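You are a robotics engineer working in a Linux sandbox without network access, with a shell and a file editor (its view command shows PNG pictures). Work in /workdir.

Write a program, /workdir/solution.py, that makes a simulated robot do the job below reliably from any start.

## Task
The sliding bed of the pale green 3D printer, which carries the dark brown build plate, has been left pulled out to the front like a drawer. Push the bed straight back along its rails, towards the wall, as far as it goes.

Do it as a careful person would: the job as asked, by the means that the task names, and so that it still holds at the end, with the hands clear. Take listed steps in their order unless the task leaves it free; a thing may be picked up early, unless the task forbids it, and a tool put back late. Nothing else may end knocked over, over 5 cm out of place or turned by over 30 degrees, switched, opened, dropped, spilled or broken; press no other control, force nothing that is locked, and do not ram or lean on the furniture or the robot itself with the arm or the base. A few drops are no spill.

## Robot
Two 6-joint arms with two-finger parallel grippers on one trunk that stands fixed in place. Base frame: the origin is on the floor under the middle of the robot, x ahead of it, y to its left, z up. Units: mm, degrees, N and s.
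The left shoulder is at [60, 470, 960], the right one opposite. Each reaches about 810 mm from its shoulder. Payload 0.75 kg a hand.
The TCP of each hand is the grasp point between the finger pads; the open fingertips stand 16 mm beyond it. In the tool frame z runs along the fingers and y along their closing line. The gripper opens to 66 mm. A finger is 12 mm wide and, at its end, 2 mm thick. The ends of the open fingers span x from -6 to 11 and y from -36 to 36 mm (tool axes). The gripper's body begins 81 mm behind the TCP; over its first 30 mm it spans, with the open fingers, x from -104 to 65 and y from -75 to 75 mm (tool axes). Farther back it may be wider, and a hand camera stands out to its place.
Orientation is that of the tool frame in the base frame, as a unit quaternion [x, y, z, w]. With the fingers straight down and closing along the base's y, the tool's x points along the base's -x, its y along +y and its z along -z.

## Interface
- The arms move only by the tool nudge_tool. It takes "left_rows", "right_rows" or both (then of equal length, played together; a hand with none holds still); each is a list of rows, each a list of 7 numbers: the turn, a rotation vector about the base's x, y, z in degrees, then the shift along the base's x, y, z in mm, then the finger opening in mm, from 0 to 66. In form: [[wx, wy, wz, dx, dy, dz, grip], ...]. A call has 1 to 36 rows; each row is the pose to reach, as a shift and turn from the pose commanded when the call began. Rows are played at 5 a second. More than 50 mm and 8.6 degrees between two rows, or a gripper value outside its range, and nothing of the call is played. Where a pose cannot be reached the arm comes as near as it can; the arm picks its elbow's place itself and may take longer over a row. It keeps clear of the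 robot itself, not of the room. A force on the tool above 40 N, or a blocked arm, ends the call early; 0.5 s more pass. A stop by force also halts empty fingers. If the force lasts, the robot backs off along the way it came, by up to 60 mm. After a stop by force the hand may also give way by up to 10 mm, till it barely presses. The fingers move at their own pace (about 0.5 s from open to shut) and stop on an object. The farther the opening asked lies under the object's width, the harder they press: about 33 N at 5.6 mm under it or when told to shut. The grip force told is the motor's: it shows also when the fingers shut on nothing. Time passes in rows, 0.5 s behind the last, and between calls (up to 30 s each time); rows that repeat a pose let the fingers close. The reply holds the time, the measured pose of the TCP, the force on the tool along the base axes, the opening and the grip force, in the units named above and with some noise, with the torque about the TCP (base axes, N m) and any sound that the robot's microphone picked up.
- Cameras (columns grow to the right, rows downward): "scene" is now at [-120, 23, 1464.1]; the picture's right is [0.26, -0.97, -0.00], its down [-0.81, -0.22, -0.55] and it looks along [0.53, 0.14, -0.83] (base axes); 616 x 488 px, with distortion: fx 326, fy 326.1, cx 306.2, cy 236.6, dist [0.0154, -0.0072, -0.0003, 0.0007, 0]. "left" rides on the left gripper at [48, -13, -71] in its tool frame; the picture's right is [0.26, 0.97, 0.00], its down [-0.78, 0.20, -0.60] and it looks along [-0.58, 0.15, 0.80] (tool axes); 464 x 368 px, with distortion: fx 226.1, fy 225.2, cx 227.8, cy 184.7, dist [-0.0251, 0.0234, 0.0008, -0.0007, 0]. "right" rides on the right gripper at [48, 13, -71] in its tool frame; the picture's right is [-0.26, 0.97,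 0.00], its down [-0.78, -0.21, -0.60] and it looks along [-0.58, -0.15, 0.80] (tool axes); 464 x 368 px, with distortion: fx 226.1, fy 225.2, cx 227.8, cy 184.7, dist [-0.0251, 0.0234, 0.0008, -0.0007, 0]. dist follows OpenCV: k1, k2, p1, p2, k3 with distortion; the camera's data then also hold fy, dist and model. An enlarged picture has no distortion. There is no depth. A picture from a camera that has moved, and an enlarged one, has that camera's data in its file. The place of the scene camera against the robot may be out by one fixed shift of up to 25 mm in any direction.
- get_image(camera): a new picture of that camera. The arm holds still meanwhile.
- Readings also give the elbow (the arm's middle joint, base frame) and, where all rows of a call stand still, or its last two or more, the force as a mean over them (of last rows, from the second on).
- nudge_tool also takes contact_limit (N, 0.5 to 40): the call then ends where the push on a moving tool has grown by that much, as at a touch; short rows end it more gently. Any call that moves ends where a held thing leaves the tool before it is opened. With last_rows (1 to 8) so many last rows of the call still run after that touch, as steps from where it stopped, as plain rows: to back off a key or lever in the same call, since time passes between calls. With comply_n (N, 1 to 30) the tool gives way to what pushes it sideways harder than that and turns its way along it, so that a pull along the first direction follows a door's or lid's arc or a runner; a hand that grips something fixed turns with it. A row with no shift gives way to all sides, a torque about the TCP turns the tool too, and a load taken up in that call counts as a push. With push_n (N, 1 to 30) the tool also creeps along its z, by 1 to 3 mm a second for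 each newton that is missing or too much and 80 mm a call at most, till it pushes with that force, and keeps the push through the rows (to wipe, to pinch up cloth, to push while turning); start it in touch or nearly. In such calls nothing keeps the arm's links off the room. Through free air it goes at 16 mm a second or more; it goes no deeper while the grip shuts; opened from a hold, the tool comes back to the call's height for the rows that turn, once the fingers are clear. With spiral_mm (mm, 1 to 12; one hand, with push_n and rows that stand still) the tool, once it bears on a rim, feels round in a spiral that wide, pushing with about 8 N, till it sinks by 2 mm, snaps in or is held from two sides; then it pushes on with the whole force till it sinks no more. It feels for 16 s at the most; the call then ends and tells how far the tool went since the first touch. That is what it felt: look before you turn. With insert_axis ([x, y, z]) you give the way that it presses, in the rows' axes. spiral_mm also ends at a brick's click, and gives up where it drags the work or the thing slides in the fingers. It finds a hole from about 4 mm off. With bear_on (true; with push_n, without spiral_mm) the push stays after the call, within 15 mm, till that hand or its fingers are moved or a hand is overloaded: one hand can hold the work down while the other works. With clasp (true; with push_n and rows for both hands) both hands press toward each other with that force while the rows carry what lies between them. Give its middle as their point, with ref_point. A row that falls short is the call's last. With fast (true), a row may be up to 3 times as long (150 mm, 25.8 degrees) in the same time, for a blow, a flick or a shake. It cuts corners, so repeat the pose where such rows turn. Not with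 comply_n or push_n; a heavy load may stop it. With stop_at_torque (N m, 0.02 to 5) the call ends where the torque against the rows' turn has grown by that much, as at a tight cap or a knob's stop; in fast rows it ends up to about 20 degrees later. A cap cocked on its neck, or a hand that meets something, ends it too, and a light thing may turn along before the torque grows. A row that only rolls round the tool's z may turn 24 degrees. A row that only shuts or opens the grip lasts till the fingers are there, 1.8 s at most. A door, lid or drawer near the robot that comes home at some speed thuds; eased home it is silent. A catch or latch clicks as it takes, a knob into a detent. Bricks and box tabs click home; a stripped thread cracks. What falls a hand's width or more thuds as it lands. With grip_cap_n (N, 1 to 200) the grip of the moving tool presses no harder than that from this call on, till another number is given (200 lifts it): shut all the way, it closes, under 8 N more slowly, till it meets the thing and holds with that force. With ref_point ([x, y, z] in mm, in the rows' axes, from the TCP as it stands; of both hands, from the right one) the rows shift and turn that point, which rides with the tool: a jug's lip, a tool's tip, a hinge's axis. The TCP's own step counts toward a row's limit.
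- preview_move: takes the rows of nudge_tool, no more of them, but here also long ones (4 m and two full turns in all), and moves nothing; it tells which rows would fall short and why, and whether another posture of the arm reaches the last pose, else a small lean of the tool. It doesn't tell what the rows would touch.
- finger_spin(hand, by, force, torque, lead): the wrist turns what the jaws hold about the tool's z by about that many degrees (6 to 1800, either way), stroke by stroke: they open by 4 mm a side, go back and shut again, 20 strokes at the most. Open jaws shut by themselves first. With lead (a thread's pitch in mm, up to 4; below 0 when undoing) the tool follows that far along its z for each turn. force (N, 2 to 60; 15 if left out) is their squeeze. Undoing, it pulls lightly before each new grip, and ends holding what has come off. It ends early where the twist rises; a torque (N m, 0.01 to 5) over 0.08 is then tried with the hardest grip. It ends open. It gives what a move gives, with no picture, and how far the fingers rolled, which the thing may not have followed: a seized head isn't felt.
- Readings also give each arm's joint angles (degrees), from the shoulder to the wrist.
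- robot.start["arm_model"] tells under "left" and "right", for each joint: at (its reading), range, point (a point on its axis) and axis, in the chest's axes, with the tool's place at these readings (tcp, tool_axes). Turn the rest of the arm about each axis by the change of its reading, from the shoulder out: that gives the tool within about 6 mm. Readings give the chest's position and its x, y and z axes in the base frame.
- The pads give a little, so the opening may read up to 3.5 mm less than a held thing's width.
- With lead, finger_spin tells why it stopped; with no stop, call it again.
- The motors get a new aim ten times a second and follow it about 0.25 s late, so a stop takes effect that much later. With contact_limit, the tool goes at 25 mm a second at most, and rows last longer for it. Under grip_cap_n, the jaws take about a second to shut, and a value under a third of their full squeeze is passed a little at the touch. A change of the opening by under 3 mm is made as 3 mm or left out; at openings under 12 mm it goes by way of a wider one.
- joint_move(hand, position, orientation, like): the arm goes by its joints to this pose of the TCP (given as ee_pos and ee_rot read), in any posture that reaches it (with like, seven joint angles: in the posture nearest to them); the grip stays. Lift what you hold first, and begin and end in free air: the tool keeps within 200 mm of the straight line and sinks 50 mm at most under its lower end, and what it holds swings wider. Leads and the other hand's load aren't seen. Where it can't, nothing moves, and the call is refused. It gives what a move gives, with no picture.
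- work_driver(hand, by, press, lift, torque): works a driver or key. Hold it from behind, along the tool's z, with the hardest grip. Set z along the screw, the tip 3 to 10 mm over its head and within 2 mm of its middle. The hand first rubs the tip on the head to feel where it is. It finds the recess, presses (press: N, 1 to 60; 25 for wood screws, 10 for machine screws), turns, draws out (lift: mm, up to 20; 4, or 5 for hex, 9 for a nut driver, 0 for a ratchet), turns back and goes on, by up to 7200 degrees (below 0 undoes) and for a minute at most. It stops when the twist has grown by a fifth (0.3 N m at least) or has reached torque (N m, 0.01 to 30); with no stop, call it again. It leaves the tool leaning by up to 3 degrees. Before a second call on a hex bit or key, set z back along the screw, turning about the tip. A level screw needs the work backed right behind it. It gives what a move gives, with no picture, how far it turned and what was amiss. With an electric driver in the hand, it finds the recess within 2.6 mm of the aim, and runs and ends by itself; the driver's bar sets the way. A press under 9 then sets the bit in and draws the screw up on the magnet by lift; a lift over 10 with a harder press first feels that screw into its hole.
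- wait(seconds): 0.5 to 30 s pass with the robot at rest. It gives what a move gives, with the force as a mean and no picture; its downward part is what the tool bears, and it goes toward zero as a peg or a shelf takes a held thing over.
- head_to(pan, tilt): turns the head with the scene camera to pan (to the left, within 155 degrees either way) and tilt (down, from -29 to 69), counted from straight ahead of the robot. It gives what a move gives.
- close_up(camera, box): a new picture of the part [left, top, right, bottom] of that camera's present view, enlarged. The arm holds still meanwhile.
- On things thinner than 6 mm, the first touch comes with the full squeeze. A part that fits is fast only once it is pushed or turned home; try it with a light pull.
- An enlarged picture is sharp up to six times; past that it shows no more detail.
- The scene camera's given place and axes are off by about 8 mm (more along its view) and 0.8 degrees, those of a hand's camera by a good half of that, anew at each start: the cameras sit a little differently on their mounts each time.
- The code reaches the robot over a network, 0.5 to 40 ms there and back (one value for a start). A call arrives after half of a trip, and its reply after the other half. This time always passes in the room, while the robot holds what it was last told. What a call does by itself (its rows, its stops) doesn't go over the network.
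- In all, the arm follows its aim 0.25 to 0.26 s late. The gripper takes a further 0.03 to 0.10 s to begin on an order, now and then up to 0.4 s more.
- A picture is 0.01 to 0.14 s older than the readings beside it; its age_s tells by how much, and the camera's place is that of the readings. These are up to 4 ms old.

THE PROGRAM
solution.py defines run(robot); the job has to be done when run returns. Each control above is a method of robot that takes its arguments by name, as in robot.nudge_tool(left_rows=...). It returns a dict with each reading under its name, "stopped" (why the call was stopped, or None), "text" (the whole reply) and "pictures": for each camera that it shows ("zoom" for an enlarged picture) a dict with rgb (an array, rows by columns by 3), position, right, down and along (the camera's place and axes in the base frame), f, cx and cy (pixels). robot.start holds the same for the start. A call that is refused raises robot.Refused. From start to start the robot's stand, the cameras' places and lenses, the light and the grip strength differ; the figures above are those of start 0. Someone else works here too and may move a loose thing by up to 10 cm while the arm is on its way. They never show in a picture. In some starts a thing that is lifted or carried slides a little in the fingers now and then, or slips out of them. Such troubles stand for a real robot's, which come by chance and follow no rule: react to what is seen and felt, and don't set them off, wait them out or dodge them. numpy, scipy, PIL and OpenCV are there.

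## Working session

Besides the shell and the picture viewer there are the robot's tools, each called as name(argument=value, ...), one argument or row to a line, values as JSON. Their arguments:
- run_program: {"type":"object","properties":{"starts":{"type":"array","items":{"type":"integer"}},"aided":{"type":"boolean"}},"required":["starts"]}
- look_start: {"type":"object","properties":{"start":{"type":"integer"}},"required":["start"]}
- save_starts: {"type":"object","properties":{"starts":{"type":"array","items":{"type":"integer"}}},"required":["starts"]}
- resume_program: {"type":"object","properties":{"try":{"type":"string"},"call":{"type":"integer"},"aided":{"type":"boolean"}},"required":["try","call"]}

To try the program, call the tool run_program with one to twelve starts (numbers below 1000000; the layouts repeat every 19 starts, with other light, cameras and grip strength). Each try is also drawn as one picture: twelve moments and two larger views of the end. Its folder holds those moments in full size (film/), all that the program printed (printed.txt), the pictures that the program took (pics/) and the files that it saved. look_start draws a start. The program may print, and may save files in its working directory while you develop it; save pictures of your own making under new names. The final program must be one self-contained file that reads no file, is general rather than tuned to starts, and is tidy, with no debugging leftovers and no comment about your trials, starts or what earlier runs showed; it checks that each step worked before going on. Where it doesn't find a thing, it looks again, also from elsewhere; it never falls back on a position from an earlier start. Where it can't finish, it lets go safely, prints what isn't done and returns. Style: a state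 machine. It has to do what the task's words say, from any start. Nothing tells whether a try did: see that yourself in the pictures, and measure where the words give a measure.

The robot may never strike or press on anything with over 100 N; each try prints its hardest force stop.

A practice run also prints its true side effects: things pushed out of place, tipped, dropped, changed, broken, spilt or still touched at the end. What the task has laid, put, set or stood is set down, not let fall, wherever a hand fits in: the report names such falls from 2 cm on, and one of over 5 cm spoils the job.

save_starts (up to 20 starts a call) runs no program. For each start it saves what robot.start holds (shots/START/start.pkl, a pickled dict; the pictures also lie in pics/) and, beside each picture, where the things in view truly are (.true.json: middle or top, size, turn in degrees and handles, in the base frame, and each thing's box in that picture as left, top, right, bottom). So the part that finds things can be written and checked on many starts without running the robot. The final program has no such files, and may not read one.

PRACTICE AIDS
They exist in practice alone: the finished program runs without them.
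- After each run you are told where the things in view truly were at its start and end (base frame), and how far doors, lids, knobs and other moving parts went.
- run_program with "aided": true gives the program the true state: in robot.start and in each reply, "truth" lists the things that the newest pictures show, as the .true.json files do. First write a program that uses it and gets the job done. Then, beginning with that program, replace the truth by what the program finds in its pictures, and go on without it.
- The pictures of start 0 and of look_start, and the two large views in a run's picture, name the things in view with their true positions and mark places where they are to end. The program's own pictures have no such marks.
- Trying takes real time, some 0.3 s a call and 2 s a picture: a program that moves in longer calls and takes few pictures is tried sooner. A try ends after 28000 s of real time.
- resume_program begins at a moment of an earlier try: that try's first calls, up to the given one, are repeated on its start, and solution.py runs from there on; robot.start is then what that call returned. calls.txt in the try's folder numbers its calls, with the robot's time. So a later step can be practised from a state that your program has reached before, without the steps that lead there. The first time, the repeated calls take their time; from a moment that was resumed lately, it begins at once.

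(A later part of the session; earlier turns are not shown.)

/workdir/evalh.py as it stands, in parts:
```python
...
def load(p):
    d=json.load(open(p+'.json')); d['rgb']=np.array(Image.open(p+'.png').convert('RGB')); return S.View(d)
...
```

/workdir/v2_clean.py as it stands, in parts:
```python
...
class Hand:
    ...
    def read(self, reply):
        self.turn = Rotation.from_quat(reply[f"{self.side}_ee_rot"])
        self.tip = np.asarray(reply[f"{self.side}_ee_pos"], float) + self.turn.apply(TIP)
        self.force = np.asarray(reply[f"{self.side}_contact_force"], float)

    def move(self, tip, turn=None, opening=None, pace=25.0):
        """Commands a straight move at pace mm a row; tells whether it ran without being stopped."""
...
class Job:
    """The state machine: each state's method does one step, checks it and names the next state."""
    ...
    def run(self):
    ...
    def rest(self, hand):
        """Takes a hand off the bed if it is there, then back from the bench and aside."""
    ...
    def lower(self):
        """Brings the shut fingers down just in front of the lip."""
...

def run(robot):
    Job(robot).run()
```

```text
truly, at the start (base frame, mm): printer bed middle [365.0, 106.0, 836.0], slid to -50.0 (shut -50.0, open 160.0); dryer tube middle [388.0, -151.0, 1185.0]; left feeder spindle middle [439.0, -207.0, 1184.0], turned to 0.0 degrees (shut 0.0, open 360.0); filament spool middle [385.0, -266.0, 951.0], turned -90.0 degrees; printer park key middle [250.0, -112.0, 845.0], slid to -0.0 (shut 0.0, open 2.0); printer heat key middle [250.0, -92.0, 845.0], slid to -0.0 (shut 0.0, open 2.0); printer model key middle [250.0, -72.0, 845.0], slid to -0.0 (shut 0.0, open 2.0); textured build plate middle [358.0, 105.0, 845.0], turned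 -90.0 degrees; printer print key middle [250.0, -52.0, 845.0], slid to -0.0 (shut 0.0, open 2.0); print head middle [508.0, 51.0, 1120.0], slid to -0.0 (shut -180.0, open 75.0); filament feeder middle [424.0, -271.0, 1222.0], turned -104.0 degrees; dryer tube middle [494.0, -194.0, 1195.0]; feed tube middle [427.0, -100.0, 1285.0]; printer gantry middle [549.0, 95.0, 1085.0], slid to 200.0 (shut 0.0, open 210.0); outer left roller middle [446.0, -214.0, 860.0], turned to -0.6 degrees (shut 0.0, open 360.0); dryer door middle [331.0, -392.0, 958.0], turned to 0.0 degrees (shut 0.0, open 92.0)
truly, at the end (base frame, mm): printer bed middle [575.0, 106.0, 836.0], slid to 160.0 (shut -50.0, open 160.0); dryer door middle [331.0, -392.0, 958.0], turned to 0.0 degrees (shut 0.0, open 92.0); filament spool middle [385.0, -266.0, 951.0], turned -90.0 degrees; printer park key middle [250.0, -112.0, 845.0], slid to -0.0 (shut 0.0, open 2.0); dryer tube middle [389.0, -153.0, 1179.0]; right unload key middle [328.0, -283.0, 1299.0], slid to -0.0 (shut 0.0, open 2.0); right feeder spindle middle [406.0, -335.0, 1184.0], turned to 0.0 degrees (shut 0.0, open 360.0); printer heat key middle [250.0, -92.0, 845.0], slid to -0.0 (shut 0.0, open 2.0); dryer tube middle [377.0, -423.0, 1172.0]; left unload key middle [346.0, -215.0, 1299.0], slid to -0.0 (shut 0.0, open 2.0); printer model key middle [250.0, -72.0, 845.0], slid to -0.0 (shut 0.0, open 2.0); dryer run key middle [323.0, -315.0, 816.0], slid to -0.0 (shut 0.0, open 2.0); right feed key middle [328.0, -283.0, 1325.0], slid to -0.0 (shut 0.0, open 2.0); dryer plus key middle [323.0, -337.0, 816.0], slid to -0.0 (shut 0.0, open 2.0); dryer minus key middle [323.0, -359.0, 816.0], slid to -0.0 (shut 0.0, open 2.0); printer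 print key middle [250.0, -52.0, 845.0], slid to -0.0 (shut 0.0, open 2.0)
truly, parts that move: printer bed slides from -50 (shut) to 160 (open) mm: -50 at the start, -50 to 160 on the way, 160 at the end; left feeder spindle turns from 0 (shut) to 360 (open) degrees: 0 at the start, 0 to 0 on the way, 0 at the end; printer park key slides from 0 (shut) to 2 (open) mm: -0 at the start, -0 to -0 on the way, -0 at the end; printer heat key slides from 0 (shut) to 2 (open) mm: -0 at the start, -0 to -0 on the way, -0 at the end; printer model key slides from 0 (shut) to 2 (open) mm: -0 at the start, -0 to -0 on the way, -0 at the end; printer print key slides from 0 (shut) to 2 (open) mm: -0 at the start, -0 to -0 on the way, -0 at the end; print head slides from -180 (shut) to 75 (open) mm: -0 at the start, -0 to -0 on the way, -0 at the end; printer gantry slides from 0 (shut) to 210 (open) mm: 200 at the start, 200 to 200 on the way, 200 at the end
Done: the bed went 211 mm back to its end stop, and the hands are clear.

start 1008: the program ran to its end; ended at 67 s after 62 calls; force stops 0; side effects: none; picture: runs/014_start1008/film.png
truly, at the start (base frame, mm): printer bed middle [365.0, 56.0, 836.0], slid to -50.0 (shut -50.0, open 160.0); dryer tube middle [393.0, -217.0, 1191.0]; textured build plate middle [358.0, 55.0, 845.0], turned -90.0 degrees; left feeder spindle middle [441.0, -274.0, 1184.0], turned to 0.0 degrees (shut 0.0, open 360.0); filament spool middle [385.0, -316.0, 951.0], turned -90.0 degrees; print head middle [508.0, 1.0, 1120.0], slid to -0.0 (shut -180.0, open 75.0); printer gantry middle [549.0, 45.0, 1085.0], slid to 200.0 (shut 0.0, open 210.0); dryer tube middle [495.0, -251.0, 1195.0]; filament feeder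 middle [434.0, -340.0, 1222.0], turned -97.0 degrees; feed tube middle [427.0, -158.0, 1286.0]; right feeder spindle middle [425.0, -405.0, 1184.0], turned to 0.0 degrees (shut 0.0, open 360.0); printer print key middle [250.0, -102.0, 845.0], slid to -0.0 (shut 0.0, open 2.0); printer model key middle [250.0, -122.0, 845.0], slid to -0.0 (shut 0.0, open 2.0); printer park key middle [250.0, -162.0, 845.0], slid to -0.0 (shut 0.0, open 2.0); printer heat key middle [250.0, -142.0, 845.0], slid to -0.0 (shut 0.0, open 2.0); printer power switch middle [420.0, -97.0, 794.0], turned to 14.0 degrees (shut -14.0, open 14.0)
truly, at the end (base frame, mm): printer bed middle [575.0, 56.0, 836.0], slid to 160.0 (shut -50.0, open 160.0); printer park key middle [250.0, -162.0, 845.0], slid to -0.0 (shut 0.0, open 2.0); printer heat key middle [250.0, -142.0, 845.0], slid to -0.0 (shut 0.0, open 2.0); dryer tube middle [388.0, -218.0, 1183.0]; filament spool middle [385.0, -316.0, 951.0], turned -90.0 degrees; printer model key middle [250.0, -122.0, 845.0], slid to -0.0 (shut 0.0, open 2.0); dryer door middle [331.0, -442.0, 958.0], turned to 0.0 degrees (shut 0.0, open 92.0); printer print key middle [250.0, -102.0, 845.0], slid to -0.0 (shut 0.0, open 2.0); left unload key middle [350.0, -293.0, 1299.0], slid to -0.0 (shut 0.0, open 2.0); right unload key middle [341.0, -364.0, 1299.0], slid to -0.0 (shut 0.0, open 2.0); left feeder spindle middle [441.0, -274.0, 1184.0], turned to 0.0 degrees (shut 0.0, open 360.0); dryer run key middle [323.0, -365.0, 816.0], slid to -0.0 (shut 0.0, open 2.0); left feed key middle [350.0, -293.0, 1325.0], slid to -0.0 (shut 0.0, open 2.0); dryer plus key middle [323.0, -387.0, 816.0], slid to -0.0 (shut 0.0, open 2.0); right feed key middle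 [341.0, -364.0, 1325.0], slid to -0.0 (shut 0.0, open 2.0); right feeder spindle middle [425.0, -405.0, 1184.0], turned to 0.0 degrees (shut 0.0, open 360.0)
truly, parts that move: printer bed slides from -50 (shut) to 160 (open) mm: -50 at the start, -50 to 160 on the way, 160 at the end; left feeder spindle turns from 0 (shut) to 360 (open) degrees: 0 at the start, 0 to 0 on the way, 0 at the end; print head slides from -180 (shut) to 75 (open) mm: -0 at the start, -0 to -0 on the way, -0 at the end; printer gantry slides from 0 (shut) to 210 (open) mm: 200 at the start, 200 to 200 on the way, 200 at the end; right feeder spindle turns from 0 (shut) to 360 (open) degrees: 0 at the start, 0 to 0 on the way, 0 at the end; printer print key slides from 0 (shut) to 2 (open) mm: -0 at the start, -0 to -0 on the way, -0 at the end; printer model key slides from 0 (shut) to 2 (open) mm: -0 at the start, -0 to -0 on the way, -0 at the end; printer park key slides from 0 (shut) to 2 (open) mm: -0 at the start, -0 to -0 on the way, -0 at the end
Done: the bed went 212 mm back to its end stop, and the hands are clear.

start 1009: the program ran to its end; ended at 65 s after 60 calls; force stops 0; side effects: none; picture: runs/014_start1009/film.png
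truly, at the start (base frame, mm): printer bed middle [415.0, 106.0, 836.0], slid to -50.0 (shut -50.0, open 160.0); textured build plate middle [408.0, 105.0, 845.0], turned -90.0 degrees; dryer tube middle [437.0, -179.0, 1184.0]; filament spool middle [435.0, -266.0, 951.0], turned -90.0 degrees; printer park key middle [300.0, -112.0, 845.0], slid to -0.0 (shut 0.0, open 2.0); printer heat key middle [300.0, -92.0, 845.0], slid to -0.0 (shut 0.0, open 2.0); printer model key middle [300.0, -72.0, 845.0], slid to -0.0 (shut 0.0, open 2.0); printer print key middle [300.0, -52.0, 845.0], slid to -0.0 (shut 0.0, open 2.0); left feeder spindle middle [490.0, -231.0, 1184.0], turned to -0.0 degrees (shut 0.0, open 360.0); filament offcut middle [300.0, -26.0, 819.0], turned -85.0 degrees; print head middle [558.0, 51.0, 1120.0], slid to -0.0 (shut -180.0, open 75.0); dryer door middle [381.0, -392.0, 958.0], turned to 0.0 degrees (shut 0.0, open 92.0); outer left roller middle [496.0, -214.0, 860.0], turned to -0.6 degrees (shut 0.0, open 360.0); filament spool middle [543.0, -266.0, 951.0], turned -90.0 degrees; dryer tube middle [543.0, -203.0, 1195.0]; printer gantry middle [599.0, 95.0, 1085.0], slid to 200.0 (shut 0.0, open 210.0)
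truly, at the end (base frame, mm): printer bed middle [625.0, 106.0, 836.0], slid to 160.0 (shut -50.0, open 160.0); dryer door middle [381.0, -392.0, 958.0], turned to 0.0 degrees (shut 0.0, open 92.0); printer park key middle [300.0, -112.0, 845.0], slid to -0.0 (shut 0.0, open 2.0); printer heat key middle [300.0, -92.0, 845.0], slid to -0.0 (shut 0.0, open 2.0); filament spool middle [435.0, -266.0, 951.0], turned -90.0 degrees; printer model key middle [300.0, -72.0, 845.0], slid to -0.0 (shut 0.0, open 2.0); dryer tube middle [437.0, -179.0, 1184.0]; printer print key middle [300.0, -52.0, 845.0], slid to -0.0 (shut 0.0, open 2.0); dryer run key middle [373.0, -315.0, 816.0], slid to -0.0 (shut 0.0, open 2.0); left unload key middle [402.0, -262.0, 1299.0], slid to -0.0 (shut 0.0, open 2.0); dryer plus key middle [373.0, -337.0, 816.0], slid to -0.0 (shut 0.0, open 2.0); dryer minus key middle [373.0, -359.0, 816.0], slid to -0.0 (shut 0.0, open 2.0); right unload key middle [402.0, -333.0, 1299.0], slid to -0.0 (shut 0.0, open 2.0); dryer tube middle [434.0, -438.0, 1169.0]; end nippers handle middle [301.0, -396.0, 766.0], turned to -0.0 degrees (shut 0.0, open 28.0); dryer stop key middle [373.0, -381.0, 816.0], slid to -0.0 (shut 0.0, open 2.0)
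truly, parts that move: printer bed slides from -50 (shut) to 160 (open) mm: -50 at the start, -50 to 160 on the way, 160 at the end; printer park key slides from 0 (shut) to 2 (open) mm: -0 at the start, -0 to -0 on the way, -0 at the end; printer heat key slides from 0 (shut) to 2 (open) mm: -0 at the start, -0 to -0 on the way, -0 at the end; printer model key slides from 0 (shut) to 2 (open) mm: -0 at the start, -0 to -0 on the way, -0 at the end; printer print key slides from 0 (shut) to 2 (open) mm: -0 at the start, -0 to -0 on the way, -0 at the end; left feeder spindle turns from 0 (shut) to 360 (open) degrees: -0 at the start, -0 to -0 on the way, -0 at the end; print head slides from -180 (shut) to 75 (open) mm: -0 at the start, -0 to -0 on the way, -0 at the end; dryer door turns from 0 (shut) to 92 (open) degrees: 0 at the start, 0 to 0 on the way, 0 at the end
Done: the bed went 211 mm back to its end stop, and the hands are clear.

start 1011: the program ran to its end; ended at 66 s after 59 calls; force stops 0; side effects: none; picture: runs/014_start1011/film.png
truly, at the start (base frame, mm): printer bed middle [365.0, 56.0, 836.0], slid to -50.0 (shut -50.0, open 160.0); dryer tube middle [408.0, -207.0, 1185.0]; filament spool middle [385.0, -316.0, 951.0], turned -90.0 degrees; dryer tube middle [497.0, -248.0, 1195.0]; printer park key middle [250.0, -162.0, 845.0], slid to -0.0 (shut 0.0, open 2.0); textured build plate middle [358.0, 55.0, 845.0], turned -90.0 degrees; printer heat key middle [250.0, -142.0, 845.0], slid to -0.0 (shut 0.0, open 2.0); printer model key middle [250.0, -122.0, 845.0], slid to -0.0 (shut 0.0, open 2.0); filament feeder middle [427.0, -327.0, 1222.0], turned -107.0 degrees; printer print key middle [250.0,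 -102.0, 845.0], slid to -0.0 (shut 0.0, open 2.0); print head middle [508.0, 1.0, 1120.0], slid to -0.0 (shut -180.0, open 75.0); feed tube middle [431.0, -154.0, 1285.0]; outer left roller middle [446.0, -264.0, 860.0], turned to -0.6 degrees (shut 0.0, open 360.0); left unload key middle [351.0, -267.0, 1299.0], slid to -0.0 (shut 0.0, open 2.0); right feeder spindle middle [406.0, -389.0, 1184.0], turned to 0.0 degrees (shut 0.0, open 360.0); printer gantry middle [549.0, 45.0, 1085.0], slid to 200.0 (shut 0.0, open 210.0)
truly, at the end (base frame, mm): printer bed middle [575.0, 56.0, 836.0], slid to 160.0 (shut -50.0, open 160.0); printer park key middle [250.0, -162.0, 845.0], slid to -0.0 (shut 0.0, open 2.0); printer heat key middle [250.0, -142.0, 845.0], slid to -0.0 (shut 0.0, open 2.0); filament spool middle [385.0, -316.0, 951.0], turned -90.0 degrees; dryer door middle [331.0, -442.0, 958.0], turned to -0.0 degrees (shut 0.0, open 92.0); dryer tube middle [393.0, -205.0, 1180.0]; printer model key middle [250.0, -122.0, 845.0], slid to -0.0 (shut 0.0, open 2.0); printer print key middle [250.0, -102.0, 845.0], slid to -0.0 (shut 0.0, open 2.0); right unload key middle [330.0, -335.0, 1299.0], slid to -0.0 (shut 0.0, open 2.0); left unload key middle [351.0, -267.0, 1299.0], slid to -0.0 (shut 0.0, open 2.0); right feeder spindle middle [406.0, -389.0, 1184.0], turned to 0.0 degrees (shut 0.0, open 360.0); dryer run key middle [323.0, -365.0, 816.0], slid to -0.0 (shut 0.0, open 2.0); left feeder spindle middle [444.0, -263.0, 1184.0], turned to 0.0 degrees (shut 0.0, open 360.0); right feed key middle [330.0, -335.0, 1325.0], slid to -0.0 (shut 0.0, open 2.0); dryer plus key middle [323.0, -387.0, 816.0], slid to -0.0 (shut 0.0, open 2.0); left feed key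 middle [351.0, -267.0, 1325.0], slid to -0.0 (shut 0.0, open 2.0)
truly, parts that move: printer bed slides from -50 (shut) to 160 (open) mm: -50 at the start, -50 to 160 on the way, 160 at the end; printer park key slides from 0 (shut) to 2 (open) mm: -0 at the start, -0 to -0 on the way, -0 at the end; printer heat key slides from 0 (shut) to 2 (open) mm: -0 at the start, -0 to -0 on the way, -0 at the end; printer model key slides from 0 (shut) to 2 (open) mm: -0 at the start, -0 to -0 on the way, -0 at the end; printer print key slides from 0 (shut) to 2 (open) mm: -0 at the start, -0 to -0 on the way, -0 at the end; print head slides from -180 (shut) to 75 (open) mm: -0 at the start, -0 to -0 on the way, -0 at the end; outer left roller turns from 0 (shut) to 360 (open) degrees: -0.6 at the start, -0.6 to -0.6 on the way, -0.6 at the end; left unload key slides from 0 (shut) to 2 (open) mm: -0 at the start, -0 to -0 on the way, -0 at the end
Done: the bed went 211 mm back to its end stop, and the hands are clear.

start 1012: the program ran to its end; ended at 66 s after 59 calls; force stops 0; side effects: none; picture: runs/014_start1012/film.png
truly, at the start (base frame, mm): printer bed middle [415.0, 106.0, 836.0], slid to -50.0 (shut -50.0, open 160.0); printer park key middle [300.0, -113.0, 845.0], slid to -0.0 (shut 0.0, open 2.0); printer heat key middle [300.0, -93.0, 845.0], slid to -0.0 (shut 0.0, open 2.0); printer model key middle [300.0, -73.0, 845.0], slid to -0.0 (shut 0.0, open 2.0); printer print key middle [300.0, -53.0, 845.0], slid to -0.0 (shut 0.0, open 2.0); filament spool middle [435.0, -266.0, 951.0], turned -90.0 degrees; filament offcut middle [300.0, -26.0, 819.0], turned -85.0 degrees; dryer tube middle [437.0, -179.0, 1184.0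]; outer left roller middle [496.0, -214.0, 860.0], turned to -0.6 degrees (shut 0.0, open 360.0); textured build plate middle [408.0, 105.0, 845.0], turned -90.0 degrees; dryer run key middle [373.0, -315.0, 816.0], slid to -0.0 (shut 0.0, open 2.0); left feeder spindle middle [490.0, -231.0, 1184.0], turned to -0.0 degrees (shut 0.0, open 360.0); dryer door middle [381.0, -393.0, 958.0], turned to 0.0 degrees (shut 0.0, open 92.0); small zip bag middle [457.0, -111.0, 765.0], turned -90.0 degrees; dryer plus key middle [373.0, -337.0, 816.0], slid to -0.0 (shut 0.0, open 2.0); inner left roller middle [496.0, -318.0, 860.0], turned to -0.0 degrees (shut 0.0, open 360.0)
truly, at the end (base frame, mm): printer bed middle [625.0, 106.0, 836.0], slid to 160.0 (shut -50.0, open 160.0); dryer door middle [381.0, -393.0, 958.0], turned to 0.0 degrees (shut 0.0, open 92.0); printer park key middle [300.0, -113.0, 845.0], slid to -0.0 (shut 0.0, open 2.0); printer heat key middle [300.0, -93.0, 845.0], slid to -0.0 (shut 0.0, open 2.0); filament spool middle [435.0, -266.0, 951.0], turned -90.0 degrees; dryer tube middle [437.0, -179.0, 1184.0]; printer model key middle [300.0, -73.0, 845.0], slid to -0.0 (shut 0.0, open 2.0); printer print key middle [300.0, -53.0, 845.0], slid to -0.0 (shut 0.0, open 2.0); left unload key middle [402.0, -262.0, 1299.0], slid to -0.0 (shut 0.0, open 2.0); dryer run key middle [373.0, -315.0, 816.0], slid to -0.0 (shut 0.0, open 2.0); dryer plus key middle [373.0, -337.0, 816.0], slid to -0.0 (shut 0.0, open 2.0); right unload key middle [402.0, -333.0, 1299.0], slid to -0.0 (shut 0.0, open 2.0); dryer minus key middle [373.0, -359.0, 816.0], slid to -0.0 (shut 0.0, open 2.0); dryer tube middle [433.0, -438.0, 1169.0]; dryer stop key middle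 [373.0, -381.0, 816.0], slid to -0.0 (shut 0.0, open 2.0); left feed key middle [402.0, -262.0, 1325.0], slid to -0.0 (shut 0.0, open 2.0)
truly, parts that move: printer bed slides from -50 (shut) to 160 (open) mm: -50 at the start, -50 to 160 on the way, 160 at the end; printer park key slides from 0 (shut) to 2 (open) mm: -0 at the start, -0 to -0 on the way, -0 at the end; printer heat key slides from 0 (shut) to 2 (open) mm: -0 at the start, -0 to -0 on the way, -0 at the end; printer model key slides from 0 (shut) to 2 (open) mm: -0 at the start, -0 to -0 on the way, -0 at the end; printer print key slides from 0 (shut) to 2 (open) mm: -0 at the start, -0 to -0 on the way, -0 at the end; outer left roller turns from 0 (shut) to 360 (open) degrees: -0.6 at the start, -0.6 to -0.6 on the way, -0.6 at the end; dryer run key slides from 0 (shut) to 2 (open) mm: -0 at the start, -0 to -0 on the way, -0 at the end; left feeder spindle turns from 0 (shut) to 360 (open) degrees: -0 at the start, -0 to -0 on the way, -0 at the end
Done: the bed went 210 mm back to its end stop, and the hands are clear.

start 1013: the program ran to its end; ended at 65 s after 59 calls; force stops 1, the hardest at 40 N; side effects: none; picture: runs/014_start1013/film.png
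truly, at the start (base frame, mm): printer bed middle [365.0, 106.0, 836.0], slid to -50.0 (shut -50.0, open 160.0); dryer tube middle [386.0, -179.0, 1184.0]; filament spool middle [385.0, -266.0, 951.0], turned -90.0 degrees; left feeder spindle middle [440.0, -231.0, 1184.0], turned to -0.0 degrees (shut 0.0, open 360.0); printer park key middle [250.0, -113.0, 845.0], slid to -0.0 (shut 0.0, open 2.0); print head middle [508.0, 51.0, 1120.0], slid to -0.0 (shut -180.0, open 75.0); printer heat key middle [250.0, -93.0, 845.0], slid to -0.0 (shut 0.0, open 2.0); dryer tube middle [493.0, -203.0, 1195.0]; printer model key middle [250.0, -73.0, 845.0], slid to -0.0 (shut 0.0, open 2.0); printer print key middle [250.0, -53.0, 845.0], slid to -0.0 (shut 0.0, open 2.0); printer gantry middle [549.0, 95.0, 1085.0], slid to 200.0 (shut 0.0, open 210.0); textured build plate middle [358.0, 105.0, 845.0], turned -90.0 degrees; outer left roller middle [446.0, -214.0, 860.0], turned to -0.6 degrees (shut 0.0, open 360.0); filament feeder middle [441.0, -297.0, 1222.0], turned -90.0 degrees; dryer door middle [331.0, -393.0, 958.0], turned to 0.0 degrees (shut 0.0, open 92.0); feed tube middle [427.0, -112.0, 1287.0]
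truly, at the end (base frame, mm): printer bed middle [575.0, 106.0, 836.0], slid to 160.0 (shut -50.0, open 160.0); dryer door middle [331.0, -393.0, 958.0], turned to 0.0 degrees (shut 0.0, open 92.0); filament spool middle [385.0, -266.0, 951.0], turned -90.0 degrees; printer park key middle [250.0, -113.0, 845.0], slid to -0.0 (shut 0.0, open 2.0); dryer tube middle [386.0, -179.0, 1184.0]; printer heat key middle [250.0, -93.0, 845.0], slid to -0.0 (shut 0.0, open 2.0); printer model key middle [250.0, -73.0, 845.0], slid to -0.0 (shut 0.0, open 2.0); left unload key middle [352.0, -262.0, 1299.0], slid to -0.0 (shut 0.0, open 2.0); printer print key middle [250.0, -53.0, 845.0], slid to -0.0 (shut 0.0, open 2.0); dryer run key middle [323.0, -315.0, 816.0], slid to -0.0 (shut 0.0, open 2.0); dryer plus key middle [323.0, -337.0, 816.0], slid to -0.0 (shut 0.0, open 2.0); dryer tube middle [383.0, -438.0, 1169.0]; right unload key middle [352.0, -333.0, 1299.0], slid to -0.0 (shut 0.0, open 2.0); dryer minus key middle [323.0, -359.0, 816.0], slid to -0.0 (shut 0.0, open 2.0); left feeder spindle middle [440.0, -231.0, 1184.0], turned to 0.0 degrees (shut 0.0, open 360.0); left feed key middle [352.0, -262.0, 1325.0], slid to -0.0 (shut 0.0, open 2.0)
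truly, parts that move: printer bed slides from -50 (shut) to 160 (open) mm: -50 at the start, -50 to 160 on the way, 160 at the end; left feeder spindle turns from 0 (shut) to 360 (open) degrees: -0 at the start, -0 to -0 on the way, 0 at the end; printer park key slides from 0 (shut) to 2 (open) mm: -0 at the start, -0 to -0 on the way, -0 at the end; print head slides from -180 (shut) to 75 (open) mm: -0 at the start, -0 to -0 on the way, -0 at the end; printer heat key slides from 0 (shut) to 2 (open) mm: -0 at the start, -0 to -0 on the way, -0 at the end; printer model key slides from 0 (shut) to 2 (open) mm: -0 at the start, -0 to -0 on the way, -0 at the end; printer print key slides from 0 (shut) to 2 (open) mm: -0 at the start, -0 to -0 on the way, -0 at the end; printer gantry slides from 0 (shut) to 210 (open) mm: 200 at the start, 200 to 200 on the way, 200 at the end
CLEAR: the right hand did not get where it was sent
Done: the bed went 210 mm back to its end stop, and the hands are clear.
```

```bash
cd /workdir && head -12 runs/014_start1013/calls.txt | cut -c1-200; ls runs/014_start1013/film runs/014_start1013/pics | head -40; cat runs/014_start1013/pics/000_right.json
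```

```text
1 1.6 s nudge_tool
2 3.3 s nudge_tool
3 5.1 s nudge_tool
4 6.4 s nudge_tool
5 7.7 s nudge_tool
6 8.9 s head_to
7 9.9 s wait
8 9.9 s get_image
9 10.2 s close_up
10 12.8 s nudge_tool
11 13.8 s wait
12 13.8 s get_image
runs/014_start1013/film:
00_0s.png
01_5s.png
02_10s.png
03_21s.png
04_26s.png
05_32s.png
06_37s.png
07_42s.png
08_48s.png
09_62s.png
10_64s.png
11_65s.png

runs/014_start1013/pics:
000_left.json
000_left.png
000_right.json
000_right.png
000_scene.json
000_scene.png
009_scene.json
009_scene.png
010_zoom.json
010_zoom.png
013_left.json
013_left.png
017_left.json
017_left.png
068_scene.json
068_scene.png
069_zoom.json
069_zoom.png
{"position": [269.5, -144.8, 1125.5], "right": [0.2571, 0.9663, -0.009], "down": [0.7806, -0.2023, 0.5913], "along": [0.5696, -0.1591, -0.8064], "f": 226.1, "cx": 227.8, "cy": 184.7, "fy": 225.2, "dist": [-0.0251, 0.0234, 0.0008, -0.0007, 0], "model": "radial", "age_s": 0.089}
```

View /workdir/runs/014_start1013/film.png

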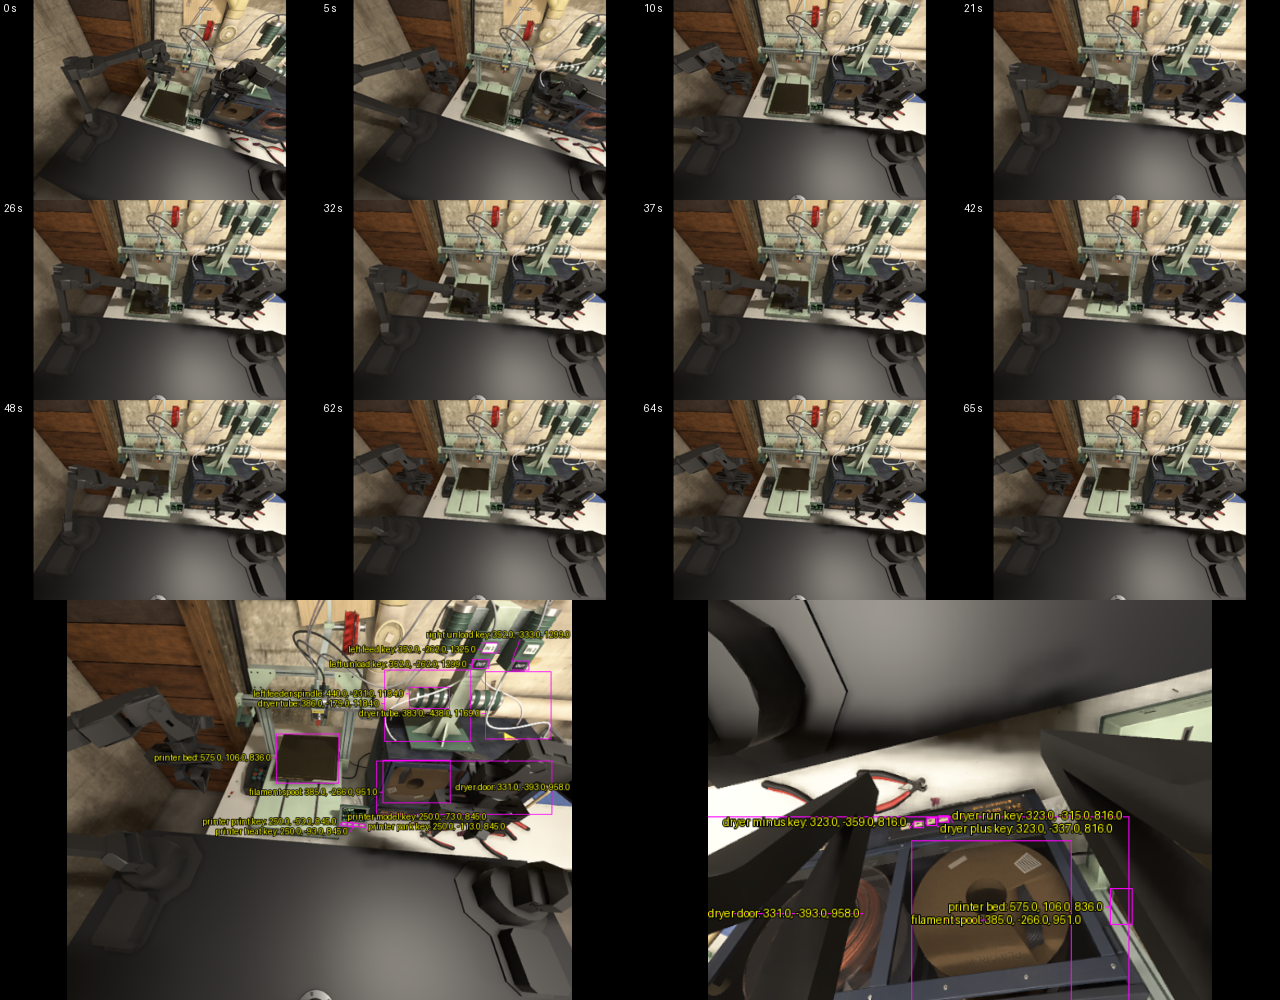

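```bash
cd /workdir && python - <<'E'
s=open('v2_clean.py').read()
s=s[:s.index("def run(robot):")]+'''def run(robot):
    job = Job(robot)
    job.rest(job.hand)
    h = job.idle_hand
    start = h.tip.copy()
    print("start", h.tip.round(0), h.force, robot.start["right_joint angles"] if "right_joint angles" in robot.start else list(robot.start))
    orig = robot.nudge_tool
    class Spy:
        Refused = robot.Refused
        def nudge_tool(self, **k):
            r = orig(**k)
            print(r["stopped"], np.round(r["right_ee_pos"]), r["right_contact_force"], r.get("right_joint angles"), [l for l in r["text"].splitlines() if "sound" in l.lower() or "heard" in l.lower()])
            return r
    h.robot = Spy()
    h.move(np.array([145.0, h.aim[1], h.aim[2]]))
    h.move(np.array([260.0, start[1], start[2]]))
    for x in range(245, 144, -15):
        h.move(np.array([float(x), start[1], start[2]]))
'''
open('solution.py','w').write(s)
E
python - <<'E'
import cv2,numpy as np
cv2.imwrite('/workdir/chk.png',np.hstack([cv2.imread('/workdir/runs/014_start1013/film/00_0s.png'),cv2.imread('/workdir/runs/014_start1013/film/01_5s.png')]))
E
```

```text
(no output)
```

run_program(
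  starts=[1013],
)

```text
start 1013: the program ran to its end; ended at 11 s after 11 calls; force stops 1, the hardest at 40 N; side effects: printer bed was not taken as far as it goes; picture: runs/015_start1013/film.png
truly, at the start (base frame, mm): printer bed middle [365.0, 106.0, 836.0], slid to -50.0 (shut -50.0, open 160.0); dryer tube middle [386.0, -179.0, 1184.0]; filament spool middle [385.0, -266.0, 951.0], turned -90.0 degrees; left feeder spindle middle [440.0, -231.0, 1184.0], turned to -0.0 degrees (shut 0.0, open 360.0); printer park key middle [250.0, -113.0, 845.0], slid to -0.0 (shut 0.0, open 2.0); print head middle [508.0, 51.0, 1120.0], slid to -0.0 (shut -180.0, open 75.0); printer heat key middle [250.0, -93.0, 845.0], slid to -0.0 (shut 0.0, open 2.0); dryer tube middle [493.0, -203.0, 1195.0]; printer model key middle [250.0, -73.0, 845.0], slid to -0.0 (shut 0.0, open 2.0); printer print key middle [250.0, -53.0, 845.0], slid to -0.0 (shut 0.0, open 2.0); printer gantry middle [549.0, 95.0, 1085.0], slid to 200.0 (shut 0.0, open 210.0); textured build plate middle [358.0, 105.0, 845.0], turned -90.0 degrees; outer left roller middle [446.0, -214.0, 860.0], turned to -0.6 degrees (shut 0.0, open 360.0); filament feeder middle [441.0, -297.0, 1222.0], turned -90.0 degrees; dryer door middle [331.0, -393.0, 958.0], turned to 0.0 degrees (shut 0.0, open 92.0); feed tube middle [427.0, -112.0, 1287.0]
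truly, at the end (base frame, mm): printer bed middle [365.0, 106.0, 836.0], slid to -50.0 (shut -50.0, open 160.0); printer park key middle [250.0, -113.0, 845.0], slid to -0.0 (shut 0.0, open 2.0); printer heat key middle [250.0, -93.0, 845.0], slid to -0.0 (shut 0.0, open 2.0); printer model key middle [250.0, -73.0, 845.0], slid to -0.0 (shut 0.0, open 2.0); printer print key middle [250.0, -53.0, 845.0], slid to -0.0 (shut 0.0, open 2.0); dryer tube middle [386.0, -179.0, 1184.0]; filament spool middle [385.0, -266.0, 951.0], turned -90.0 degrees; dryer door middle [331.0, -393.0, 958.0], turned to 0.0 degrees (shut 0.0, open 92.0); left feeder spindle middle [440.0, -231.0, 1184.0], turned to 0.0 degrees (shut 0.0, open 360.0); dryer run key middle [323.0, -315.0, 816.0], slid to -0.0 (shut 0.0, open 2.0); left unload key middle [352.0, -262.0, 1299.0], slid to -0.0 (shut 0.0, open 2.0); dryer plus key middle [323.0, -337.0, 816.0], slid to -0.0 (shut 0.0, open 2.0); outer left roller middle [446.0, -214.0, 860.0], turned to -0.6 degrees (shut 0.0, open 360.0); textured build plate middle [358.0, 105.0, 845.0], turned -90.0 degrees; left feed key middle [352.0, -262.0, 1325.0], slid to -0.0 (shut 0.0, open 2.0); dryer minus key middle [323.0, -359.0, 816.0], slid to -0.0 (shut 0.0, open 2.0)
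truly, parts that move: printer bed slides from -50 (shut) to 160 (open) mm: -50 at the start, -50 to -50 on the way, -50 at the end; left feeder spindle turns from 0 (shut) to 360 (open) degrees: -0 at the start, -0 to -0 on the way, 0 at the end; printer park key slides from 0 (shut) to 2 (open) mm: -0 at the start, -0 to -0 on the way, -0 at the end; print head slides from -180 (shut) to 75 (open) mm: -0 at the start, -0 to -0 on the way, -0 at the end; printer heat key slides from 0 (shut) to 2 (open) mm: -0 at the start, -0 to -0 on the way, -0 at the end; printer model key slides from 0 (shut) to 2 (open) mm: -0 at the start, -0 to -0 on the way, -0 at the end; printer print key slides from 0 (shut) to 2 (open) mm: -0 at the start, -0 to -0 on the way, -0 at the end; printer gantry slides from 0 (shut) to 210 (open) mm: 200 at the start, 200 to 200 on the way, 200 at the end
start [ 317. -159. 1039.] [-0.4  0.1 -0.1] [50.5, 9.2, 0.0, 79.4, 0.1, 92.2, 50.4]
stopped in row 7 (right hand): the force on the tool passed its limit at 40 N (the readings are from after the stop); the commanded pose is now the measured one [ 236. -174. 1041.] [-7.0, -11.6, -8.6] [59.5, -0.4, 0.0, 94.2, -0.6, 89.9, 68.2] []
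None [ 262. -158. 1053.] [-9.1, -11.6, -8.6] [57.4, 4.8, 0.0, 85.4, -0.6, 93.5, 66.3] []
None [ 253. -156. 1050.] [8.8, 11.8, 5.8] [58.8, 4.9, 0.0, 86.0, -0.6, 93.7, 67.8] []
None [ 238. -156. 1049.] [8.2, 14.0, 6.1] [60.7, 3.6, 0.0, 87.9, -0.6, 93.4, 69.7] []
None [ 223. -157. 1049.] [8.6, 14.2, 5.8] [62.8, 2.0, 0.0, 89.8, -0.4, 93.0, 71.8] []
None [ 208. -157. 1049.] [7.5, 14.8, 6.0] [64.9, 0.7, 0.0, 91.4, -0.3, 92.7, 73.9] []
None [ 193. -156. 1049.] [5.6, 14.2, 6.0] [67.2, -0.4, 0.0, 92.7, -0.2, 92.5, 76.2] []
None [ 178. -156. 1050.] [5.3, 14.3, 6.2] [69.5, -1.4, 0.0, 93.8, -0.1, 92.4, 78.4] []
None [ 163. -156. 1050.] [6.7, 14.3, 6.5] [71.9, -2.3, 0.0, 94.7, 0.1, 92.3, 80.9] []
```

```bash
cd /workdir && cp v2_clean.py solution.py
```

```text
(no output)
```

```bash
cd /workdir && python - <<'E'
s=open('v2_clean.py').read()
s=s[:s.index("def run(robot):")]+'''def run(robot):
    job = Job(robot)
    job.rest(job.hand)
    h = job.idle_hand
    start = h.tip.copy()
    orig = robot.nudge_tool
    class Spy:
        Refused = robot.Refused
        def nudge_tool(self, **k):
            r = orig(**k)
            print(r["stopped"] and r["stopped"][:20], np.round(r["right_ee_pos"]), r["right_contact_force"], np.round(r.get("right_joint angles")))
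            return r
    h.robot = Spy()
    for x in range(300, 139, -20):
        h.move(np.array([float(x), start[1], start[2]]))
        if x in (260, 220):
            robot.get_image(camera="scene")
    for pace in (25, 25, 12):
        print("pace", pace)
        h.move(np.array([280.0, start[1], start[2]]), pace=12)
        h.move(np.array([145.0, start[1], start[2]]), pace=pace)
'''
open('solution.py','w').write(s)
E
```

```text
(no output)
```

run_program(
  starts=[1013],
)

```text
start 1013: the program ran to its end; ended at 26 s after 19 calls; force stops 1, the hardest at 40 N; side effects: printer bed was not taken as far as it goes; picture: runs/016_start1013/film.png
truly, at the start (base frame, mm): printer bed middle [365.0, 106.0, 836.0], slid to -50.0 (shut -50.0, open 160.0); dryer tube middle [386.0, -179.0, 1184.0]; filament spool middle [385.0, -266.0, 951.0], turned -90.0 degrees; left feeder spindle middle [440.0, -231.0, 1184.0], turned to -0.0 degrees (shut 0.0, open 360.0); printer park key middle [250.0, -113.0, 845.0], slid to -0.0 (shut 0.0, open 2.0); print head middle [508.0, 51.0, 1120.0], slid to -0.0 (shut -180.0, open 75.0); printer heat key middle [250.0, -93.0, 845.0], slid to -0.0 (shut 0.0, open 2.0); dryer tube middle [493.0, -203.0, 1195.0]; printer model key middle [250.0, -73.0, 845.0], slid to -0.0 (shut 0.0, open 2.0); printer print key middle [250.0, -53.0, 845.0], slid to -0.0 (shut 0.0, open 2.0); printer gantry middle [549.0, 95.0, 1085.0], slid to 200.0 (shut 0.0, open 210.0); textured build plate middle [358.0, 105.0, 845.0], turned -90.0 degrees; outer left roller middle [446.0, -214.0, 860.0], turned to -0.6 degrees (shut 0.0, open 360.0); filament feeder middle [441.0, -297.0, 1222.0], turned -90.0 degrees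; dryer door middle [331.0, -393.0, 958.0], turned to 0.0 degrees (shut 0.0, open 92.0); feed tube middle [427.0, -112.0, 1287.0]
truly, at the end (base frame, mm): printer bed middle [365.0, 106.0, 836.0], slid to -50.0 (shut -50.0, open 160.0); printer park key middle [250.0, -113.0, 845.0], slid to -0.0 (shut 0.0, open 2.0); printer heat key middle [250.0, -93.0, 845.0], slid to -0.0 (shut 0.0, open 2.0); printer model key middle [250.0, -73.0, 845.0], slid to -0.0 (shut 0.0, open 2.0); printer print key middle [250.0, -53.0, 845.0], slid to -0.0 (shut 0.0, open 2.0); dryer tube middle [386.0, -179.0, 1184.0]; filament spool middle [385.0, -266.0, 951.0], turned -90.0 degrees; dryer door middle [331.0, -393.0, 958.0], turned to 0.0 degrees (shut 0.0, open 92.0); left feeder spindle middle [440.0, -231.0, 1184.0], turned to 0.0 degrees (shut 0.0, open 360.0); dryer run key middle [323.0, -315.0, 816.0], slid to -0.0 (shut 0.0, open 2.0); left unload key middle [352.0, -262.0, 1299.0], slid to -0.0 (shut 0.0, open 2.0); dryer plus key middle [323.0, -337.0, 816.0], slid to -0.0 (shut 0.0, open 2.0); textured build plate middle [358.0, 105.0, 845.0], turned -90.0 degrees; left feed key middle [352.0, -262.0, 1325.0], slid to -0.0 (shut 0.0, open 2.0); dryer minus key middle [323.0, -359.0, 816.0], slid to -0.0 (shut 0.0, open 2.0); outer left roller middle [446.0, -214.0, 860.0], turned to -0.6 degrees (shut 0.0, open 360.0)
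truly, parts that move: printer bed slides from -50 (shut) to 160 (open) mm: -50 at the start, -50 to -50 on the way, -50 at the end; left feeder spindle turns from 0 (shut) to 360 (open) degrees: -0 at the start, -0 to -0 on the way, 0 at the end; printer park key slides from 0 (shut) to 2 (open) mm: -0 at the start, -0 to -0 on the way, -0 at the end; print head slides from -180 (shut) to 75 (open) mm: -0 at the start, -0 to -0 on the way, -0 at the end; printer heat key slides from 0 (shut) to 2 (open) mm: -0 at the start, -0 to -0 on the way, -0 at the end; printer model key slides from 0 (shut) to 2 (open) mm: -0 at the start, -0 to -0 on the way, -0 at the end; printer print key slides from 0 (shut) to 2 (open) mm: -0 at the start, -0 to -0 on the way, -0 at the end; printer gantry slides from 0 (shut) to 210 (open) mm: 200 at the start, 200 to 200 on the way, 200 at the end
None [ 304. -157. 1049.] [12.2, 13.4, 6.5] [52.  8.  0. 82.  0. 92. 53.]
None [ 287. -158. 1048.] [14.2, 12.2, 4.9] [54.  6.  0. 84.  0. 91. 55.]
None [ 271. -162. 1046.] [19.4, 10.0, 2.3] [56.  5.  0. 87. -0. 91. 59.]
None [ 258. -166. 1043.] [25.3, 7.8, -0.9] [57.  3.  0. 90. -0. 91. 62.]
None [ 245. -170. 1042.] [34.2, 5.3, -2.4] [59.  1.  0. 92. -1. 90. 66.]
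stopped in row 1 (ri [ 239. -175. 1040.] [-4.3, -4.3, -2.5] [59.  0.  0. 94. -1. 90. 68.]
None [ 184. -156. 1046.] [1.0, -0.7, -9.4] [69. -1.  0. 94. -0. 92. 77.]
None [ 165. -153. 1051.] [6.0, 14.4, 4.7] [72. -2.  0. 94.  0. 92. 80.]
None [ 145. -153. 1052.] [4.1, 14.4, 4.7] [75. -3.  0. 95.  0. 92. 83.]
pace 25
None [ 280. -159. 1055.] [-9.6, -11.8, -9.0] [55.  7.  0. 83. -1. 94. 64.]
None [ 149. -156. 1051.] [4.2, 14.7, 5.8] [74. -3.  0. 96.  0. 92. 82.]
pace 25
None [ 279. -157. 1055.] [-9.6, -12.1, -9.3] [55.  7.  0. 83. -1. 94. 64.]
None [ 150. -154. 1054.] [5.4, 13.6, 5.7] [74. -3.  0. 95.  0. 93. 82.]
pace 12
None [ 279. -158. 1056.] [-9.6, -12.1, -9.7] [55.  7.  0. 82. -1. 94. 64.]
None [ 150. -155. 1052.] [5.1, 14.6, 6.1] [74. -3.  0. 95.  0. 93. 82.]
```

```bash
cd /workdir && cp v2_clean.py solution.py; ls runs/016_start1013/pics
```

```text
000_left.json
000_left.png
000_right.json
000_right.png
000_scene.json
000_scene.png
007_scene.json
007_scene.png
010_scene.json
010_scene.png
```

```bash
cd /workdir && python - <<'E'
import cv2,numpy as np
r=lambda n:cv2.resize(cv2.imread(f'runs/016_start1013/pics/{n}_scene.png')[40:300,380:616],None,fx=2.2,fy=2.2,interpolation=cv2.INTER_CUBIC)
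im=np.hstack([r('000'),r('007'),r('010')])
im=(255*(im/255.)**0.6).astype(np.uint8)
cv2.imwrite('chk.png',im)
E
```

```text
(no output)
```

View /workdir/chk.png

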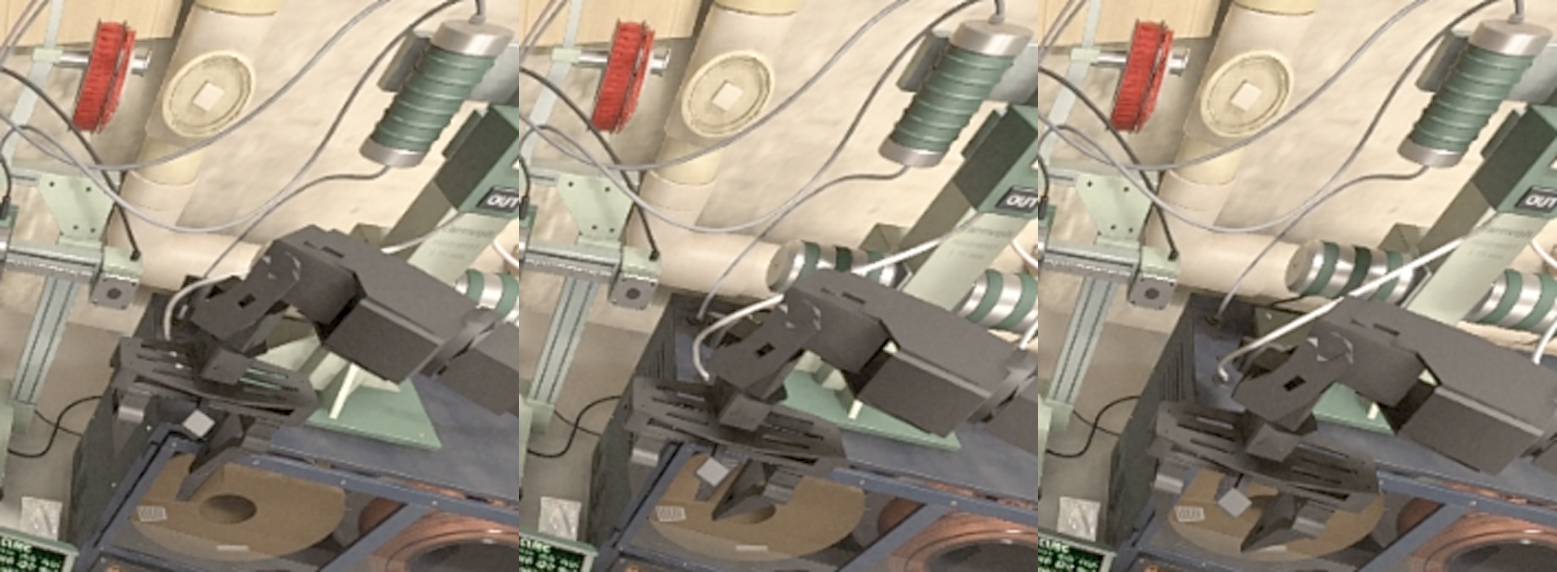

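save_starts(
  starts=[1900,1906,1919,1925,1938,1944,1957,1963,1976,1982,1995,2001,1901,1904,1907,1909,1911,1913,1917,1013],
)

```text
shots/1900: start.pkl, pics/000_scene.true.json, pics/000_right.true.json, pics/000_left.true.json
shots/1906: start.pkl, pics/000_scene.true.json, pics/000_right.true.json, pics/000_left.true.json
shots/1919: start.pkl, pics/000_scene.true.json, pics/000_right.true.json, pics/000_left.true.json
shots/1925: start.pkl, pics/000_scene.true.json, pics/000_right.true.json, pics/000_left.true.json
shots/1938: start.pkl, pics/000_scene.true.json, pics/000_right.true.json, pics/000_left.true.json
shots/1944: start.pkl, pics/000_scene.true.json, pics/000_right.true.json, pics/000_left.true.json
shots/1957: start.pkl, pics/000_scene.true.json, pics/000_right.true.json, pics/000_left.true.json
shots/1963: start.pkl, pics/000_scene.true.json, pics/000_right.true.json, pics/000_left.true.json
shots/1976: start.pkl, pics/000_scene.true.json, pics/000_right.true.json, pics/000_left.true.json
shots/1982: start.pkl, pics/000_scene.true.json, pics/000_right.true.json, pics/000_left.true.json
shots/1995: start.pkl, pics/000_scene.true.json, pics/000_right.true.json, pics/000_left.true.json
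shots/2001: start.pkl, pics/000_scene.true.json, pics/000_right.true.json, pics/000_left.true.json
start 1901: the simulator could not run this start; take another
shots/1904: start.pkl, pics/000_scene.true.json, pics/000_right.true.json, pics/000_left.true.json
shots/1907: start.pkl, pics/000_scene.true.json, pics/000_right.true.json, pics/000_left.true.json
shots/1909: start.pkl, pics/000_scene.true.json, pics/000_right.true.json, pics/000_left.true.json
shots/1911: start.pkl, pics/000_scene.true.json, pics/000_right.true.json, pics/000_left.true.json
shots/1913: start.pkl, pics/000_scene.true.json, pics/000_right.true.json, pics/000_left.true.json
shots/1917: start.pkl, pics/000_scene.true.json, pics/000_right.true.json, pics/000_left.true.json
shots/1013: start.pkl, pics/000_scene.true.json, pics/000_right.true.json, pics/000_left.true.json
```

```bash
cd /workdir && cat > starts.py <<'E'
import pickle,glob,json,numpy as np,sys
np.set_printoptions(suppress=True)
from scipy.spatial.transform import Rotation as R
for d in sorted(glob.glob('shots/*'),key=lambda d:int(d[6:])):
    n=int(d[6:])
    if n<int(sys.argv[1]): continue
    s=pickle.load(open(d+'/start.pkl','rb'))
    T={}
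    for f in glob.glob(d+'/pics/*.true.json'):
        t=json.load(open(f)); t=t if isinstance(t,list) else t.get('things',t)
        for x in t: T.setdefault(x['name'],[]).append(x)
    pos=lambda x:np.array(x.get('middle',x.get('top')))
    bed=pos(T['printer bed'][0]); o=bed-[365,106,836]
    if o[0]>25: continue
    tubes=[pos(x)-o for x in T.get('dryer tube',[])]; tubes=[t for t in tubes if t[0]<450 and t[1]>-300]
    fe=[pos(x)-o-[441,-297,1222] for x in T.get('filament feeder',[])]
    yaw=np.degrees((R.from_quat(s['right_ee_rot'])*R.from_quat([0,1,0,0]).inv()).as_rotvec())[2]
    print(n,'hand',(np.array(s['right_ee_pos'])-o).round().astype(int),'yaw',round(yaw),'tube',(tubes[0]-[386,-179,1184]).round().astype(int) if tubes else None,'feeder',fe[0].round().astype(int) if fe else None)
E
python starts.py 0
```

```text
Traceback (most recent call last):
  File "/workdir/starts.py", line 13, in <module>
    bed=pos(T['printer bed'][0]); o=bed-[365,106,836]
                                    ~~~^~~~~~~~~~~~~~
TypeError: unsupported operand type(s) for -: 'NoneType' and 'int'
```

```bash
cd /workdir && head -c 500 shots/1013/pics/000_scene.true.json
```

```text
{"time_s": 0.0, "things": [{"name": "printer bed", "centre": [365.0, 106.0, 836.0], "handles": [[223.0, 10.0, 840.0]], "moves": "slides", "axis": [1.0, 0.0, 0.0], "now": -50.0, "shut_open": [-50.0, 160.0], "box": [274, 216, 379, 310]}, {"name": "dryer tube", "centre": [386.0, -179.0, 1184.0], "corners": [[392.0, -125.0, 1157.0], [390.0, -125.0, 1167.0], [375.0, -262.0, 1284.0], [375.0, -262.0, 1284.0]], "top_z": 1284.0, "box": [455, 136, 591, 207]}, {"name": "filament spool", "centre": [385.0, -
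```

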